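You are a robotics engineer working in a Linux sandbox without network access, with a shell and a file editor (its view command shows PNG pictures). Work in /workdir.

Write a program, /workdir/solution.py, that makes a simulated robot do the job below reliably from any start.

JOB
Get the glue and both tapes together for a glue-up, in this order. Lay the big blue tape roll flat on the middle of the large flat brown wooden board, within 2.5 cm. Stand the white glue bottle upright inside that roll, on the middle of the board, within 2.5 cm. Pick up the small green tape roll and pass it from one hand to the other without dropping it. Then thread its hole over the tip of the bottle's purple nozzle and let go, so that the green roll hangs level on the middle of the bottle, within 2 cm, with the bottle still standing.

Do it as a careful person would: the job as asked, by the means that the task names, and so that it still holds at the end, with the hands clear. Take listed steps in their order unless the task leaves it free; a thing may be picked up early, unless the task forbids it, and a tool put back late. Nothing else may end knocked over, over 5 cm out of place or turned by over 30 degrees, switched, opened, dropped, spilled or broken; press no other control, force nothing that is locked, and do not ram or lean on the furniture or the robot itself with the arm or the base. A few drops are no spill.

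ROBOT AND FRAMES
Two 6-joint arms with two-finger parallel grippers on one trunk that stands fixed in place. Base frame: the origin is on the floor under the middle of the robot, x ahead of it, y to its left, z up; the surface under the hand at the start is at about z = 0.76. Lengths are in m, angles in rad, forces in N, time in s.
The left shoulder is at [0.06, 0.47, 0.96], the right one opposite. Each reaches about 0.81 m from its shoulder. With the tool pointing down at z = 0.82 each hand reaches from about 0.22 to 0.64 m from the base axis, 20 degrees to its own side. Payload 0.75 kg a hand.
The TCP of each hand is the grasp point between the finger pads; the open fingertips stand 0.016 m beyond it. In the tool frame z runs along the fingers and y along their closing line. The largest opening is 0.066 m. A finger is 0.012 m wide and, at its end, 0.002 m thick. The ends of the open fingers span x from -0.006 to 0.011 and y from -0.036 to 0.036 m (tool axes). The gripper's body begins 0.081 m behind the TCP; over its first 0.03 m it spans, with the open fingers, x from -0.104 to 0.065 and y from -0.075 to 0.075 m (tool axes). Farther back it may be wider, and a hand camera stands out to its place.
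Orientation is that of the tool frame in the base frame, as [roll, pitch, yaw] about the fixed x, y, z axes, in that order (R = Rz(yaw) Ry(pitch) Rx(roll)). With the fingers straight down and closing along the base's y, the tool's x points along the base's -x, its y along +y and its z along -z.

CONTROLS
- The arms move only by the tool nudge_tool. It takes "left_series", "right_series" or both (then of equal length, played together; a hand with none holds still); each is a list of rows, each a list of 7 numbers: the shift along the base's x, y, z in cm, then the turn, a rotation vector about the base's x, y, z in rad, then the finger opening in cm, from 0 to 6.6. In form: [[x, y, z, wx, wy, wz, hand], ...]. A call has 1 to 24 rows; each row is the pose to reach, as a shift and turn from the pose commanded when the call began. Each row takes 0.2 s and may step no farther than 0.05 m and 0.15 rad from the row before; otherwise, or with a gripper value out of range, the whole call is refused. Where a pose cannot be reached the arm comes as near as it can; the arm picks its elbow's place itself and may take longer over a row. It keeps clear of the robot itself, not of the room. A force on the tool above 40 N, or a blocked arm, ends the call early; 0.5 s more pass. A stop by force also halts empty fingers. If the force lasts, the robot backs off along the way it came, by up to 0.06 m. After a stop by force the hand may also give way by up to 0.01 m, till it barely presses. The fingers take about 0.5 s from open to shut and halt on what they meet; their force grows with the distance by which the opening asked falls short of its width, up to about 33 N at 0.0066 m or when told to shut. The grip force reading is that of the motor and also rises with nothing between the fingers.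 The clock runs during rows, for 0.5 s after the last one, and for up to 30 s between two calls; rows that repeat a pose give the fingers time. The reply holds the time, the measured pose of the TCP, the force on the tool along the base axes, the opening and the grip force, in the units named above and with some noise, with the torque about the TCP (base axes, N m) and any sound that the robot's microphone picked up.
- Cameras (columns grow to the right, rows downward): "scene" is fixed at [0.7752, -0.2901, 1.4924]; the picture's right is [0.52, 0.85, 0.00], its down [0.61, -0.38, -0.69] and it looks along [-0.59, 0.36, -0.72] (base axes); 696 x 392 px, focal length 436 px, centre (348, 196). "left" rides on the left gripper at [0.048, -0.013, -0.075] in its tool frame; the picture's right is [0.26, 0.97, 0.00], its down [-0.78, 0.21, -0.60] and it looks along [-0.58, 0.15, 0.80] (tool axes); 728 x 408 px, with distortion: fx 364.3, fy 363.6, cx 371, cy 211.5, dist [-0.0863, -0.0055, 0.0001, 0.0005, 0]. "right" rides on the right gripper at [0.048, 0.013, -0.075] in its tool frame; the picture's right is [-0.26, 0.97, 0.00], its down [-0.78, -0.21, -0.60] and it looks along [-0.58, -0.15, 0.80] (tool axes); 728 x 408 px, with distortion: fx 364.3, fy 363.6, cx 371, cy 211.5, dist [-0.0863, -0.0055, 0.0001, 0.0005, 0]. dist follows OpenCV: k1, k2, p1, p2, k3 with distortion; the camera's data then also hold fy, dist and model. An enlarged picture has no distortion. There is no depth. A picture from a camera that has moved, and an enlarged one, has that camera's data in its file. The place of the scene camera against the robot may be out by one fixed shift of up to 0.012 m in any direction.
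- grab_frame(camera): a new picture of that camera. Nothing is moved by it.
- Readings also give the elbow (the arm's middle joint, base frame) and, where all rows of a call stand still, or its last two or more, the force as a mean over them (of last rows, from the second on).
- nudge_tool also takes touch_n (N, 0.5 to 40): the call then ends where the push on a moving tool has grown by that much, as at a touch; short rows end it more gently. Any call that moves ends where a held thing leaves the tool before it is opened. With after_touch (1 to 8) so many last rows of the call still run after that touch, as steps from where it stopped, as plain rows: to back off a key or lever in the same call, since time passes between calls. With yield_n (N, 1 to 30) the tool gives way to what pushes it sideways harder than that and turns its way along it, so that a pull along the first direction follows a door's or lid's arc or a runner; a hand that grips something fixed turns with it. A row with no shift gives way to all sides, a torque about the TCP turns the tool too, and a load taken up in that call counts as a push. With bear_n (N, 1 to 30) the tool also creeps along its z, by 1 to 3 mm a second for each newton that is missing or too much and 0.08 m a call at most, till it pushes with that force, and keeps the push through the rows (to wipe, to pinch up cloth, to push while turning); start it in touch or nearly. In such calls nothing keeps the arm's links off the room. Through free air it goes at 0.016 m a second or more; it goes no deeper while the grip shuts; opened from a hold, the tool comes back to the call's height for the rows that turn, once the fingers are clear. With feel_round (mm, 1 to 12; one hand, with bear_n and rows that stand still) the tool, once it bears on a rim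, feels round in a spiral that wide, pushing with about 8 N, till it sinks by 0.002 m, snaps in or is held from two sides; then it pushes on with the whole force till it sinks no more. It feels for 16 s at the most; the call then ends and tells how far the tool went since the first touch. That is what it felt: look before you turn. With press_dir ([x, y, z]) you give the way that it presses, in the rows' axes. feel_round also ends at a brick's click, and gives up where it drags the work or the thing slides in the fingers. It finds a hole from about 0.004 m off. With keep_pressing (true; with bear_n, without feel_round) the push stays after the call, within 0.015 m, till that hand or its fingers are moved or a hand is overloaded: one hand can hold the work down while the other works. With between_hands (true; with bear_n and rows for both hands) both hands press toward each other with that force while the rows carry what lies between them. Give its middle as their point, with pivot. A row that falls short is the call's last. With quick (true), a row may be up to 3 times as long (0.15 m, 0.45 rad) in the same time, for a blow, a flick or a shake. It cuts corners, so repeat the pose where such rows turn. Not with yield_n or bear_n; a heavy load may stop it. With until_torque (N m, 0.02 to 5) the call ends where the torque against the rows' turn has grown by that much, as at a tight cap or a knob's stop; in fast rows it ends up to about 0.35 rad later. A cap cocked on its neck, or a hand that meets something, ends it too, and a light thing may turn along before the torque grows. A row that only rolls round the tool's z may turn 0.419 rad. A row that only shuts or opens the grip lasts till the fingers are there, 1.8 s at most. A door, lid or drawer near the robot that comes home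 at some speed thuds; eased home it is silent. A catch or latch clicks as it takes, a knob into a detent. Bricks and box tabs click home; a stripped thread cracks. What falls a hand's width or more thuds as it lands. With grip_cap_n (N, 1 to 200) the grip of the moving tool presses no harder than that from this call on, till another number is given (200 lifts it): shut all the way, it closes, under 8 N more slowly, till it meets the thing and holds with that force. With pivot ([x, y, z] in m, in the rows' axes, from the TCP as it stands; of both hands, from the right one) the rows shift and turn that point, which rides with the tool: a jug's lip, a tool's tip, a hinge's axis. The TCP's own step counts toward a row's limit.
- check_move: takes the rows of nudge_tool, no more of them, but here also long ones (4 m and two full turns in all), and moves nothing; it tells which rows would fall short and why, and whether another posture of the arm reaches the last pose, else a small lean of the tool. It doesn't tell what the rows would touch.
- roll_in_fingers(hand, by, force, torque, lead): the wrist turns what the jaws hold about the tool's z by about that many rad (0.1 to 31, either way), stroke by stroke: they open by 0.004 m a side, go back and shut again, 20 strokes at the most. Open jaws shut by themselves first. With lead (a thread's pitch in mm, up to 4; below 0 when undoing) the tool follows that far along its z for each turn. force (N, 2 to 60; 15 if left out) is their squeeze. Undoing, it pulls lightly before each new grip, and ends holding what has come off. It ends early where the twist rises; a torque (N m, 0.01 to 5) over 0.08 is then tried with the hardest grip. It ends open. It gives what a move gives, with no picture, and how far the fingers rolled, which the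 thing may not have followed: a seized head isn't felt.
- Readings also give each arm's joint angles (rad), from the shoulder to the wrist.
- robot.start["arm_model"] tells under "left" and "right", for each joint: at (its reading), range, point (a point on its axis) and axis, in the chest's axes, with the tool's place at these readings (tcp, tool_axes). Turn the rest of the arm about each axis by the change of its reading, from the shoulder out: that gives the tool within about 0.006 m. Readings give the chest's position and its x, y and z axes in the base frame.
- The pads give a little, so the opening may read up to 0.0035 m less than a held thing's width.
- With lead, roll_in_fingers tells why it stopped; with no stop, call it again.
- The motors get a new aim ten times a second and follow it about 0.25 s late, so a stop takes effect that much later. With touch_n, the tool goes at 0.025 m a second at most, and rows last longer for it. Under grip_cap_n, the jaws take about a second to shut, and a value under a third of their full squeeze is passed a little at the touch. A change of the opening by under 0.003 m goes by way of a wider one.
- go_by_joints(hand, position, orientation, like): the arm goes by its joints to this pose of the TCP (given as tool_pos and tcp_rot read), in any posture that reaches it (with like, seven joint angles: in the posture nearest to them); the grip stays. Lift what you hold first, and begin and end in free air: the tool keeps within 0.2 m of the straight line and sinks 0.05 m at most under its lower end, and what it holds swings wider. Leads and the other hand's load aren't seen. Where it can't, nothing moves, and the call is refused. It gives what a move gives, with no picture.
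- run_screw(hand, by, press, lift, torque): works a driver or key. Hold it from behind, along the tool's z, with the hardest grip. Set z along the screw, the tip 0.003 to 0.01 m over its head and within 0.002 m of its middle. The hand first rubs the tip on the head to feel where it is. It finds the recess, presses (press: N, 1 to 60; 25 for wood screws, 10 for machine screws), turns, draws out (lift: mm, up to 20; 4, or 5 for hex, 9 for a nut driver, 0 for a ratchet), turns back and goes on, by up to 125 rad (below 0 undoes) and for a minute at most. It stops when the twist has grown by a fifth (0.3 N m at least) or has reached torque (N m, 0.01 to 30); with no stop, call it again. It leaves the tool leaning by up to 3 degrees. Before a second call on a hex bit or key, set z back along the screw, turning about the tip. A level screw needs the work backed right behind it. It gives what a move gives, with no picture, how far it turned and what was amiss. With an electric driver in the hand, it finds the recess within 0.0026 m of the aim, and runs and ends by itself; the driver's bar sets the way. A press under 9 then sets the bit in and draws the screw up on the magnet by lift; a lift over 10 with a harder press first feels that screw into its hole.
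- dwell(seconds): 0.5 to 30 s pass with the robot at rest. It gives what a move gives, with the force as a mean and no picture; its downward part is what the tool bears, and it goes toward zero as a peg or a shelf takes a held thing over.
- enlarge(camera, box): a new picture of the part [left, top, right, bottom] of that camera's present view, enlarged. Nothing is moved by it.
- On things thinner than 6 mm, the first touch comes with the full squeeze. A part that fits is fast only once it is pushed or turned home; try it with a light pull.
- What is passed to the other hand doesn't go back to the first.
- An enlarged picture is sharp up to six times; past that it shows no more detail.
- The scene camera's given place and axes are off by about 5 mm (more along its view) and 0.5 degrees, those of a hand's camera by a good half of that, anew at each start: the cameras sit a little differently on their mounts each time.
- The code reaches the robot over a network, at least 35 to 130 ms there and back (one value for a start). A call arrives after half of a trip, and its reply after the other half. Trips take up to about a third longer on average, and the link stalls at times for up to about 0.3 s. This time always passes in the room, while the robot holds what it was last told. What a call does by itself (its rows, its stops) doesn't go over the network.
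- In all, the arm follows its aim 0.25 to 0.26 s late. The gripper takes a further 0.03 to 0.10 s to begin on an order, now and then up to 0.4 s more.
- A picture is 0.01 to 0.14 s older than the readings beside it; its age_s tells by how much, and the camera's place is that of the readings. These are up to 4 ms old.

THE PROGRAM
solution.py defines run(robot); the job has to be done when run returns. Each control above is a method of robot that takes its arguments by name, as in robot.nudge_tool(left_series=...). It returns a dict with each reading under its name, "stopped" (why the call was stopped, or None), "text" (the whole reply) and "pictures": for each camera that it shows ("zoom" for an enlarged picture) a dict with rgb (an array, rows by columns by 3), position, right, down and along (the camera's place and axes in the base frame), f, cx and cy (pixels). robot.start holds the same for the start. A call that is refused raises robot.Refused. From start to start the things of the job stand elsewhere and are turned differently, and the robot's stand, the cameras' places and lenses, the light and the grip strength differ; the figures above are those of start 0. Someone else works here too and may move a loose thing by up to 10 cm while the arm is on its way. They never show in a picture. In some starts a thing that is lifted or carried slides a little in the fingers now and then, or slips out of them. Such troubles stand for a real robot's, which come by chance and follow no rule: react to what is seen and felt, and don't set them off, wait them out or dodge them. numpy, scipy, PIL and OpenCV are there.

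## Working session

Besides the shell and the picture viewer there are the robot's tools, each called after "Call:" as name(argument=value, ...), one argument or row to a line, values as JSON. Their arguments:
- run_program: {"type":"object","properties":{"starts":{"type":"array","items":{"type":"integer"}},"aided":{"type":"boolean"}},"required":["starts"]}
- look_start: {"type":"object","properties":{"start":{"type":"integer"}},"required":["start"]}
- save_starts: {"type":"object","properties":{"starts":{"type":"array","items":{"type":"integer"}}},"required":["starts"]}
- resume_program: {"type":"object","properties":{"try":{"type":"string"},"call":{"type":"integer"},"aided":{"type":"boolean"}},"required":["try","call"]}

Start 0 reads:
t: 0.0
left_tool_pos: [0.2953, 0.1965, 1.1383]
left_tcp_rot: [3.135, -0.005, 3.142]
left_wrist_force: [0.1, -0.1, 0.2]
left_torque: [0.01, 0.02, 0.01]
left_width: 0.066
left_grasp_force: 0.0
left_joint angles: [0.86, 0.047, 0.0, 1.25, 0.0, 1.854, 0.86]
left_elbow: [0.1078, 0.414, 1.2568]
right_tool_pos: [0.2783, -0.0815, 1.0499]
right_tcp_rot: [-3.131, -0.007, -3.14]
right_wrist_force: [-0.8, 0.2, 0.5]
right_torque: [0.05, -0.02, 0.0]
right_width: 0.066
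right_grasp_force: 0.1
right_joint angles: [1.058, 0.312, 0.0, 1.183, 0.002, 1.658, 1.056]
right_elbow: [0.1331, -0.3401, 1.2273]
chest position: [-0.0, -0.0001, 0.9599]
chest axes: [[1.0, -0.0002, 0.0], [0.0002, 1.0, 0.0], [0.0, 0.0, 1.0]]
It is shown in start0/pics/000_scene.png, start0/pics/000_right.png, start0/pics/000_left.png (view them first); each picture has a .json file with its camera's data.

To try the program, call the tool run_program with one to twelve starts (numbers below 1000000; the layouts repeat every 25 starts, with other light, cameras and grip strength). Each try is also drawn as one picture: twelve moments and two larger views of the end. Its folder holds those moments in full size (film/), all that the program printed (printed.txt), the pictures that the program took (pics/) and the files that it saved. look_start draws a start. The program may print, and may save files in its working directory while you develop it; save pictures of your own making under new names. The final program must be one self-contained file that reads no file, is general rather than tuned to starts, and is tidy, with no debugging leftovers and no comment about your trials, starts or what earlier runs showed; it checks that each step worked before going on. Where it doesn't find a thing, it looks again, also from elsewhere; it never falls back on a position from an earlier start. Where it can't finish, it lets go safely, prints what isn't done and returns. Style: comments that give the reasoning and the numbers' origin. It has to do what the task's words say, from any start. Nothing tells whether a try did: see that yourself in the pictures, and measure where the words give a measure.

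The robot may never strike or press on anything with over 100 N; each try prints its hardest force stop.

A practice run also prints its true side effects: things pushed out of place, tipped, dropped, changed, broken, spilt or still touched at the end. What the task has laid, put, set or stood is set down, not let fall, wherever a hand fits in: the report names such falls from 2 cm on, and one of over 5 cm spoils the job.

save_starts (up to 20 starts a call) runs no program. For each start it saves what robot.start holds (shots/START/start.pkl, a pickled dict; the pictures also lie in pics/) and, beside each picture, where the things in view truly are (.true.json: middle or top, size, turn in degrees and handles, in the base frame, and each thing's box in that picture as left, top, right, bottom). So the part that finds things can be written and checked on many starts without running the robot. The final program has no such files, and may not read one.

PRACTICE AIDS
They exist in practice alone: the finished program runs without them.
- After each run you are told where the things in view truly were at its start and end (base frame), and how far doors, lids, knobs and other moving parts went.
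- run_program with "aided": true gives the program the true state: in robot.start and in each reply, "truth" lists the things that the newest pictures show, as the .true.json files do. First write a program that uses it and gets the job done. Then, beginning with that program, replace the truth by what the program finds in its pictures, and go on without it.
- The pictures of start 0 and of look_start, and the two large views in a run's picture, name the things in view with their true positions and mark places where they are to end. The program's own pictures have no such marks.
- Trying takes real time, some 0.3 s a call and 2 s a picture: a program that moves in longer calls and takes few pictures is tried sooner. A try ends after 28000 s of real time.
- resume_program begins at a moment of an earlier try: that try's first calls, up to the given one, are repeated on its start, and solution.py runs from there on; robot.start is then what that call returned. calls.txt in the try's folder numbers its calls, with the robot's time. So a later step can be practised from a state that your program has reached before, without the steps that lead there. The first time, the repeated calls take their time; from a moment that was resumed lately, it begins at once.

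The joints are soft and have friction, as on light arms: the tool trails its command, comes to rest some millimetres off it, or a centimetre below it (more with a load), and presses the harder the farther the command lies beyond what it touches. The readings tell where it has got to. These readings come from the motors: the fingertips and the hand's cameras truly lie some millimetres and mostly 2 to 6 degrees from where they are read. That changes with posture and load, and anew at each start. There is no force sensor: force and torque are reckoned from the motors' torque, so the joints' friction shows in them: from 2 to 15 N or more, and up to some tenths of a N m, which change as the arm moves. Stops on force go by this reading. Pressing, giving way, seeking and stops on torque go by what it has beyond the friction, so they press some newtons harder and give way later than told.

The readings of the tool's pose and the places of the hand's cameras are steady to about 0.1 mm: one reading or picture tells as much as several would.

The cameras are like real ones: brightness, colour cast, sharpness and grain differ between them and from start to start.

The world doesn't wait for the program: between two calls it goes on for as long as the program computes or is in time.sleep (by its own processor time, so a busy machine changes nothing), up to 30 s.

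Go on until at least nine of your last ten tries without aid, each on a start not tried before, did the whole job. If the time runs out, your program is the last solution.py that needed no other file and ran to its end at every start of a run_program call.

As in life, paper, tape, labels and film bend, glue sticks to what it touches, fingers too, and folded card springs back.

```bash
cd /workdir; ls -laR . | head -50; cat start0/pics/*.json; nproc; free -g; python3 -c "import numpy, scipy, cv2, PIL; print(numpy.__version__, scipy.__version__, cv2.__version__, PIL.__version__)"; python3 --version
```

```text
.:
total 16
drwxr-xr-x  4 agent agent 4096 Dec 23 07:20 .
drwxr-xr-x 22 root  root  4096 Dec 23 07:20 ..
drwxr-xr-x  2 agent agent 4096 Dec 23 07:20 pics
drwxr-xr-x  3 agent agent 4096 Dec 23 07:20 start0

./pics:
total 8
drwxr-xr-x 2 agent agent 4096 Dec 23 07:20 .
drwxr-xr-x 4 agent agent 4096 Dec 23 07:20 ..

./start0:
total 12
drwxr-xr-x 3 agent agent 4096 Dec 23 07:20 .
drwxr-xr-x 4 agent agent 4096 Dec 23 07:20 ..
drwxr-xr-x 2 agent agent 4096 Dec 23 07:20 pics

./start0/pics:
total 1424
drwxr-xr-x 2 agent agent   4096 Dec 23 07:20 .
drwxr-xr-x 3 agent agent   4096 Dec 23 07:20 ..
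-rw-r--r-- 1 agent agent    273 Jan  1  1970 000_left.json
-rw-r--r-- 1 agent agent 413437 Jan  1  1970 000_left.png
-rw-r--r-- 1 agent agent    279 Jan  1  1970 000_right.json
-rw-r--r-- 1 agent agent 474404 Jan  1  1970 000_right.png
-rw-r--r-- 1 agent agent    197 Jan  1  1970 000_scene.json
-rw-r--r-- 1 agent agent 546359 Jan  1  1970 000_scene.png
{"position": [0.2475, 0.1826, 1.2136], "right": [-0.2563, 0.9665, 0.0077], "down": [0.7793, 0.202, 0.5932], "along": [0.5719, 0.158, -0.805], "f": 364.3, "cx": 371.0, "cy": 211.5, "fy": 363.6, "dist": [-0.0863, -0.0055, 0.0001, 0.0005, 0], "model": "radial", "age_s": 0.02}{"position": [0.2313, -0.0684, 1.1244], "right": [0.2534, 0.9673, -0.0119], "down": [0.7809, -0.1972, 0.5928], "along": [0.571, -0.1595, -0.8053], "f": 364.3, "cx": 371.0, "cy": 211.5, "fy": 363.6, "dist": [-0.0863, -0.0055, 0.0001, 0.0005, 0], "model": "radial", "age_s": 0.039}{"position": [0.7752, -0.2901, 1.4924], "right": [0.5231, 0.8523, 0.0], "down": [0.6142, -0.377, -0.6933], "along": [-0.5909, 0.3626, -0.7207], "f": 436.5, "cx": 348.0, "cy": 196.0, "age_s": 0.067}2
               total        used        free      shared  buff/cache   available
Mem:               3           0           3           0           0           3
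Swap:              0           0           0
2.3.5 1.16.1 4.12.0 12.3.0
Python 3.13.15
```

View /workdir/start0/pics/000_scene.png

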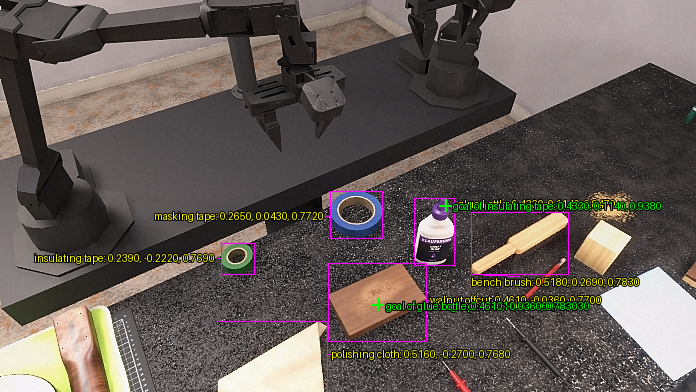

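View /workdir/start0/pics/000_right.png

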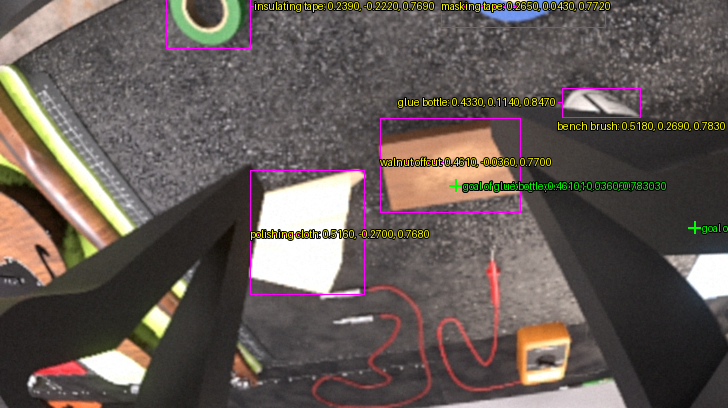

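View /workdir/start0/pics/000_left.png

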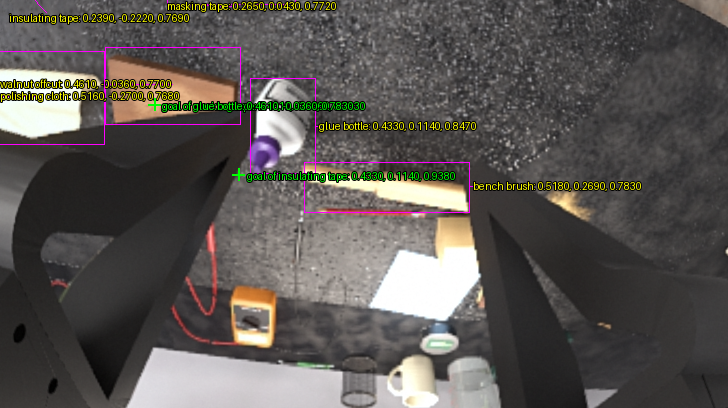

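Call:
save_starts(
  starts=[0,1,2,3,4,5,6,7,8,9,10,11,12,13,14,15,16,17,18,19],
)

```text
shots/0: start.pkl, pics/000_scene.true.json, pics/000_right.true.json, pics/000_left.true.json
shots/1: start.pkl, pics/000_scene.true.json, pics/000_right.true.json, pics/000_left.true.json
shots/2: start.pkl, pics/000_scene.true.json, pics/000_right.true.json, pics/000_left.true.json
shots/3: start.pkl, pics/000_scene.true.json, pics/000_right.true.json, pics/000_left.true.json
shots/4: start.pkl, pics/000_scene.true.json, pics/000_right.true.json, pics/000_left.true.json
shots/5: start.pkl, pics/000_scene.true.json, pics/000_right.true.json, pics/000_left.true.json
shots/6: start.pkl, pics/000_scene.true.json, pics/000_right.true.json, pics/000_left.true.json
shots/7: start.pkl, pics/000_scene.true.json, pics/000_right.true.json, pics/000_left.true.json
shots/8: start.pkl, pics/000_scene.true.json, pics/000_right.true.json, pics/000_left.true.json
shots/9: start.pkl, pics/000_scene.true.json, pics/000_right.true.json, pics/000_left.true.json
shots/10: start.pkl, pics/000_scene.true.json, pics/000_right.true.json, pics/000_left.true.json
shots/11: start.pkl, pics/000_scene.true.json, pics/000_right.true.json, pics/000_left.true.json
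shots/12: start.pkl, pics/000_scene.true.json, pics/000_right.true.json, pics/000_left.true.json
shots/13: start.pkl, pics/000_scene.true.json, pics/000_right.true.json, pics/000_left.true.json
shots/14: start.pkl, pics/000_scene.true.json, pics/000_right.true.json, pics/000_left.true.json
shots/15: start.pkl, pics/000_scene.true.json, pics/000_right.true.json, pics/000_left.true.json
shots/16: start.pkl, pics/000_scene.true.json, pics/000_right.true.json, pics/000_left.true.json
shots/17: start.pkl, pics/000_scene.true.json, pics/000_right.true.json, pics/000_left.true.json
shots/18: start.pkl, pics/000_scene.true.json, pics/000_right.true.json, pics/000_left.true.json
shots/19: start.pkl, pics/000_scene.true.json, pics/000_right.true.json, pics/000_left.true.json
```

```bash
cd /workdir; ls -R shots/0; cat shots/0/pics/000_scene.true.json; echo; python3 -c "
import pickle
s=pickle.load(open('shots/0/start.pkl','rb'))
for k,v in s.items():
    if k=='pictures':
        for c,p in v.items():
            print(c,{a:(b if a!='rgb' else b.shape) for a,b in p.items()})
    else: print(k,':',v)
"
```

```text
shots/0:
pics
start.pkl

shots/0/pics:
000_left.json
000_left.png
000_left.true.json
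000_right.json
000_right.png
000_right.true.json
000_scene.json
000_scene.png
000_scene.true.json
{"time_s": 0.0, "things": [{"name": "masking tape", "centre": [0.265, 0.043, 0.772], "size": [0.112, 0.112, 0.025], "yaw": -7.0, "tilt": 0, "foot_top_z": [0.76, 0.785], "box": [330, 191, 382, 238]}, {"name": "walnut offcut", "centre": [0.461, -0.036, 0.77], "size": [0.16, 0.09, 0.02], "yaw": -94.0, "tilt": 0, "foot_top_z": [0.76, 0.78], "box": [328, 263, 426, 341]}, {"name": "glue bottle", "centre": [0.433, 0.114, 0.847], "size": [0.066, 0.042, 0.175], "yaw": 59.0, "tilt": 0, "foot_top_z": [0.76, 0.935], "box": [414, 198, 454, 265]}, {"name": "insulating tape", "centre": [0.239, -0.222, 0.769], "size": [0.062, 0.062, 0.019], "yaw": -41.0, "tilt": 0, "foot_top_z": [0.76, 0.779], "box": [221, 243, 254, 274]}, {"name": "polishing cloth", "centre": [0.516, -0.27, 0.768], "corners": [[0.654, -0.259, 0.761], [0.455, -0.14, 0.761], [0.449, -0.337, 0.769], [0.558, -0.399, 0.761]], "top_z": 0.792, "own_corners": [[0.455, -0.14, 0.761], [0.534, -0.291, 0.761], [0.558, -0.399, 0.761], [0.654, -0.259, 0.761]], "lies_open": 0.7, "box": [217, 321, 327, 392]}, {"name": "bench brush", "centre": [0.518, 0.269, 0.783], "size": [0.252, 0.034, 0.046], "yaw": -90.0, "tilt": 0, "foot_top_z": [0.76, 0.806], "box": [471, 212, 568, 274]}]}
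stopped : None
text : t: 0.0
left_tool_pos: [0.2953, 0.1965, 1.1383]
left_tcp_rot: [3.135, -0.005, 3.142]
left_wrist_force: [0.1, -0.1, 0.2]
left_torque: [0.01, 0.02, 0.01]
left_width: 0.066
left_grasp_force: 0.0
left_joint angles: [0.86, 0.047, 0.0, 1.25, 0.0, 1.854, 0.86]
left_elbow: [0.1078, 0.414, 1.2568]
right_tool_pos: [0.2783, -0.0815, 1.0499]
right_tcp_rot: [-3.131, -0.007, -3.14]
right_wrist_force: [-0.8, 0.2, 0.5]
right_torque: [0.05, -0.02, 0.0]
right_width: 0.066
right_grasp_force: 0.1
right_joint angles: [1.058, 0.312, 0.0, 1.183, 0.002, 1.658, 1.056]
right_elbow: [0.1331, -0.3401, 1.2273]
chest position: [-0.0, -0.0001, 0.9599]
chest axes: [[1.0, -0.0002, 0.0], [0.0002, 1.0, 0.0], [0.0, 0.0, 1.0]]
t : 0.0
left_tool_pos : [0.2953, 0.1965, 1.1383]
left_tcp_rot : [3.135, -0.005, 3.142]
left_wrist_force : [0.1, -0.1, 0.2]
left_torque : [0.01, 0.02, 0.01]
left_width : 0.066
left_grasp_force : 0.0
left_joint angles : [0.86, 0.047, 0.0, 1.25, 0.0, 1.854, 0.86]
left_elbow : [0.1078, 0.414, 1.2568]
right_tool_pos : [0.2783, -0.0815, 1.0499]
right_tcp_rot : [-3.131, -0.007, -3.14]
right_wrist_force : [-0.8, 0.2, 0.5]
right_torque : [0.05, -0.02, 0.0]
right_width : 0.066
right_grasp_force : 0.1
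right_joint angles : [1.058, 0.312, 0.0, 1.183, 0.002, 1.658, 1.056]
right_elbow : [0.1331, -0.3401, 1.2273]
chest position : [-0.0, -0.0001, 0.9599]
chest axes : [[1.0, -0.0002, 0.0], [0.0002, 1.0, 0.0], [0.0, 0.0, 1.0]]
scene {'position': array([ 0.7752, -0.2901,  1.4924]), 'right': array([0.5231, 0.8523, 0.    ]), 'down': array([ 0.6142, -0.377 , -0.6933]), 'along': array([-0.5909,  0.3626, -0.7207]), 'f': 436.5, 'cx': 348.0, 'cy': 196.0, 'age_s': 0.067, 'rgb': (392, 696, 3)}
right {'position': array([ 0.2313, -0.0684,  1.1244]), 'right': array([ 0.2534,  0.9673, -0.0119]), 'down': array([ 0.7809, -0.1972,  0.5928]), 'along': array([ 0.571 , -0.1595, -0.8053]), 'f': 364.3, 'cx': 371.0, 'cy': 211.5, 'fy': 363.6, 'dist': array([-0.0863, -0.0055,  0.0001,  0.0005,  0.    ]), 'model': 'radial', 'age_s': 0.039, 'rgb': (408, 728, 3)}
left {'position': array([0.2475, 0.1826, 1.2136]), 'right': array([-0.2563,  0.9665,  0.0077]), 'down': array([0.7793, 0.202 , 0.5932]), 'along': array([ 0.5719,  0.158 , -0.805 ]), 'f': 364.3, 'cx': 371.0, 'cy': 211.5, 'fy': 363.6, 'dist': array([-0.0863, -0.0055,  0.0001,  0.0005,  0.    ]), 'model': 'radial', 'age_s': 0.02, 'rgb': (408, 728, 3)}
arm_model : {'left': {'at': [0.86062, 0.04747, 0.0, 1.24913, 0.0007, 1.85424, 0.85992], 'range': [[-3.05433, 3.05433], [-1.81514, 1.22173], [0.0, 0.0], [0.03491, 3.10669], [-3.05433, 3.05433], [-1.8326, 2.19911], [-3.05433, 3.05433]], 'point': [[0.06, 0.47, -0.048], [0.06, 0.47, 0.0], [0.06, 0.47, 0.0], [0.1081, 0.4141, 0.2968], [0.2336, 0.2681, 0.351], [0.2963, 0.1952, 0.3781], [0.2957, 0.1958, 0.2734]], 'axis': [[0.0, 0.0, -1.0], [0.7582, 0.652, 0.0], [0.0, 0.0, 0.0], [0.7582, 0.652, 0.0], [-0.6276, 0.7299, -0.2709], [0.7584, 0.6518, -0.0007], [0.0065, -0.0064, 1.0]], 'slides': [False, False, False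, False, False, False, False], 'tcp': [0.2951, 0.1964, 0.1784], 'tool_axes': [[-1.0, 0.0, 0.0057], [0.0001, 1.0, 0.0064], [-0.0057, 0.0064, -1.0]]}, 'right': {'at': [1.05837, 0.31294, 0.0, 1.18264, 0.00192, 1.65859, 1.0554], 'range': [[-3.05433, 3.05433], [-1.81514, 1.22173], [0.0, 0.0], [0.03491, 3.10669], [-3.05433, 3.05433], [-1.8326, 2.19911], [-3.05433, 3.05433]], 'point': [[0.06, -0.47, -0.0481], [0.06, -0.47, 0.0], [0.06, -0.47, 0.0], [0.1331, -0.3401, 0.2671], [0.2308, -0.1663, 0.2821], [0.2797, -0.0794, 0.2896], [0.2789, -0.0804, 0.1849]], 'axis': [[0.0, 0.0, 1.0], [-0.8716, 0.4903, 0.0], [0.0, 0.0, 0.0], [-0.8716, 0.4903, 0.0], [0.4889, 0.8691, 0.0751], [-0.8716, 0.4901, 0.0019], [-0.0078, -0.0101, -0.9999]], 'slides': [False, False, False, False, False, False, False], 'tcp': [0.2782, -0.0814, 0.0899], 'tool_axes': [[-1.0, -0.0024, 0.0071], [-0.0024, 0.9999, -0.0101], [-0.007, -0.0101, -0.9999]]}}
```

Call:
save_starts(
  starts=[20,21,22,23,24,25,26,27,28,29,30,31,32,33,34,35,36,37,38,39],
)

```text
shots/20: start.pkl, pics/000_scene.true.json, pics/000_right.true.json, pics/000_left.true.json
shots/21: start.pkl, pics/000_scene.true.json, pics/000_right.true.json, pics/000_left.true.json
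shots/22: start.pkl, pics/000_scene.true.json, pics/000_right.true.json, pics/000_left.true.json
shots/23: start.pkl, pics/000_scene.true.json, pics/000_right.true.json, pics/000_left.true.json
shots/24: start.pkl, pics/000_scene.true.json, pics/000_right.true.json, pics/000_left.true.json
shots/25: start.pkl, pics/000_scene.true.json, pics/000_right.true.json, pics/000_left.true.json
shots/26: start.pkl, pics/000_scene.true.json, pics/000_right.true.json, pics/000_left.true.json
shots/27: start.pkl, pics/000_scene.true.json, pics/000_right.true.json, pics/000_left.true.json
shots/28: start.pkl, pics/000_scene.true.json, pics/000_right.true.json, pics/000_left.true.json
shots/29: start.pkl, pics/000_scene.true.json, pics/000_right.true.json, pics/000_left.true.json
shots/30: start.pkl, pics/000_scene.true.json, pics/000_right.true.json, pics/000_left.true.json
shots/31: start.pkl, pics/000_scene.true.json, pics/000_right.true.json, pics/000_left.true.json
shots/32: start.pkl, pics/000_scene.true.json, pics/000_right.true.json, pics/000_left.true.json
shots/33: start.pkl, pics/000_scene.true.json, pics/000_right.true.json, pics/000_left.true.json
shots/34: start.pkl, pics/000_scene.true.json, pics/000_right.true.json, pics/000_left.true.json
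shots/35: start.pkl, pics/000_scene.true.json, pics/000_right.true.json, pics/000_left.true.json
shots/36: start.pkl, pics/000_scene.true.json, pics/000_right.true.json, pics/000_left.true.json
shots/37: start.pkl, pics/000_scene.true.json, pics/000_right.true.json, pics/000_left.true.json
shots/38: start.pkl, pics/000_scene.true.json, pics/000_right.true.json, pics/000_left.true.json
shots/39: start.pkl, pics/000_scene.true.json, pics/000_right.true.json, pics/000_left.true.json
```

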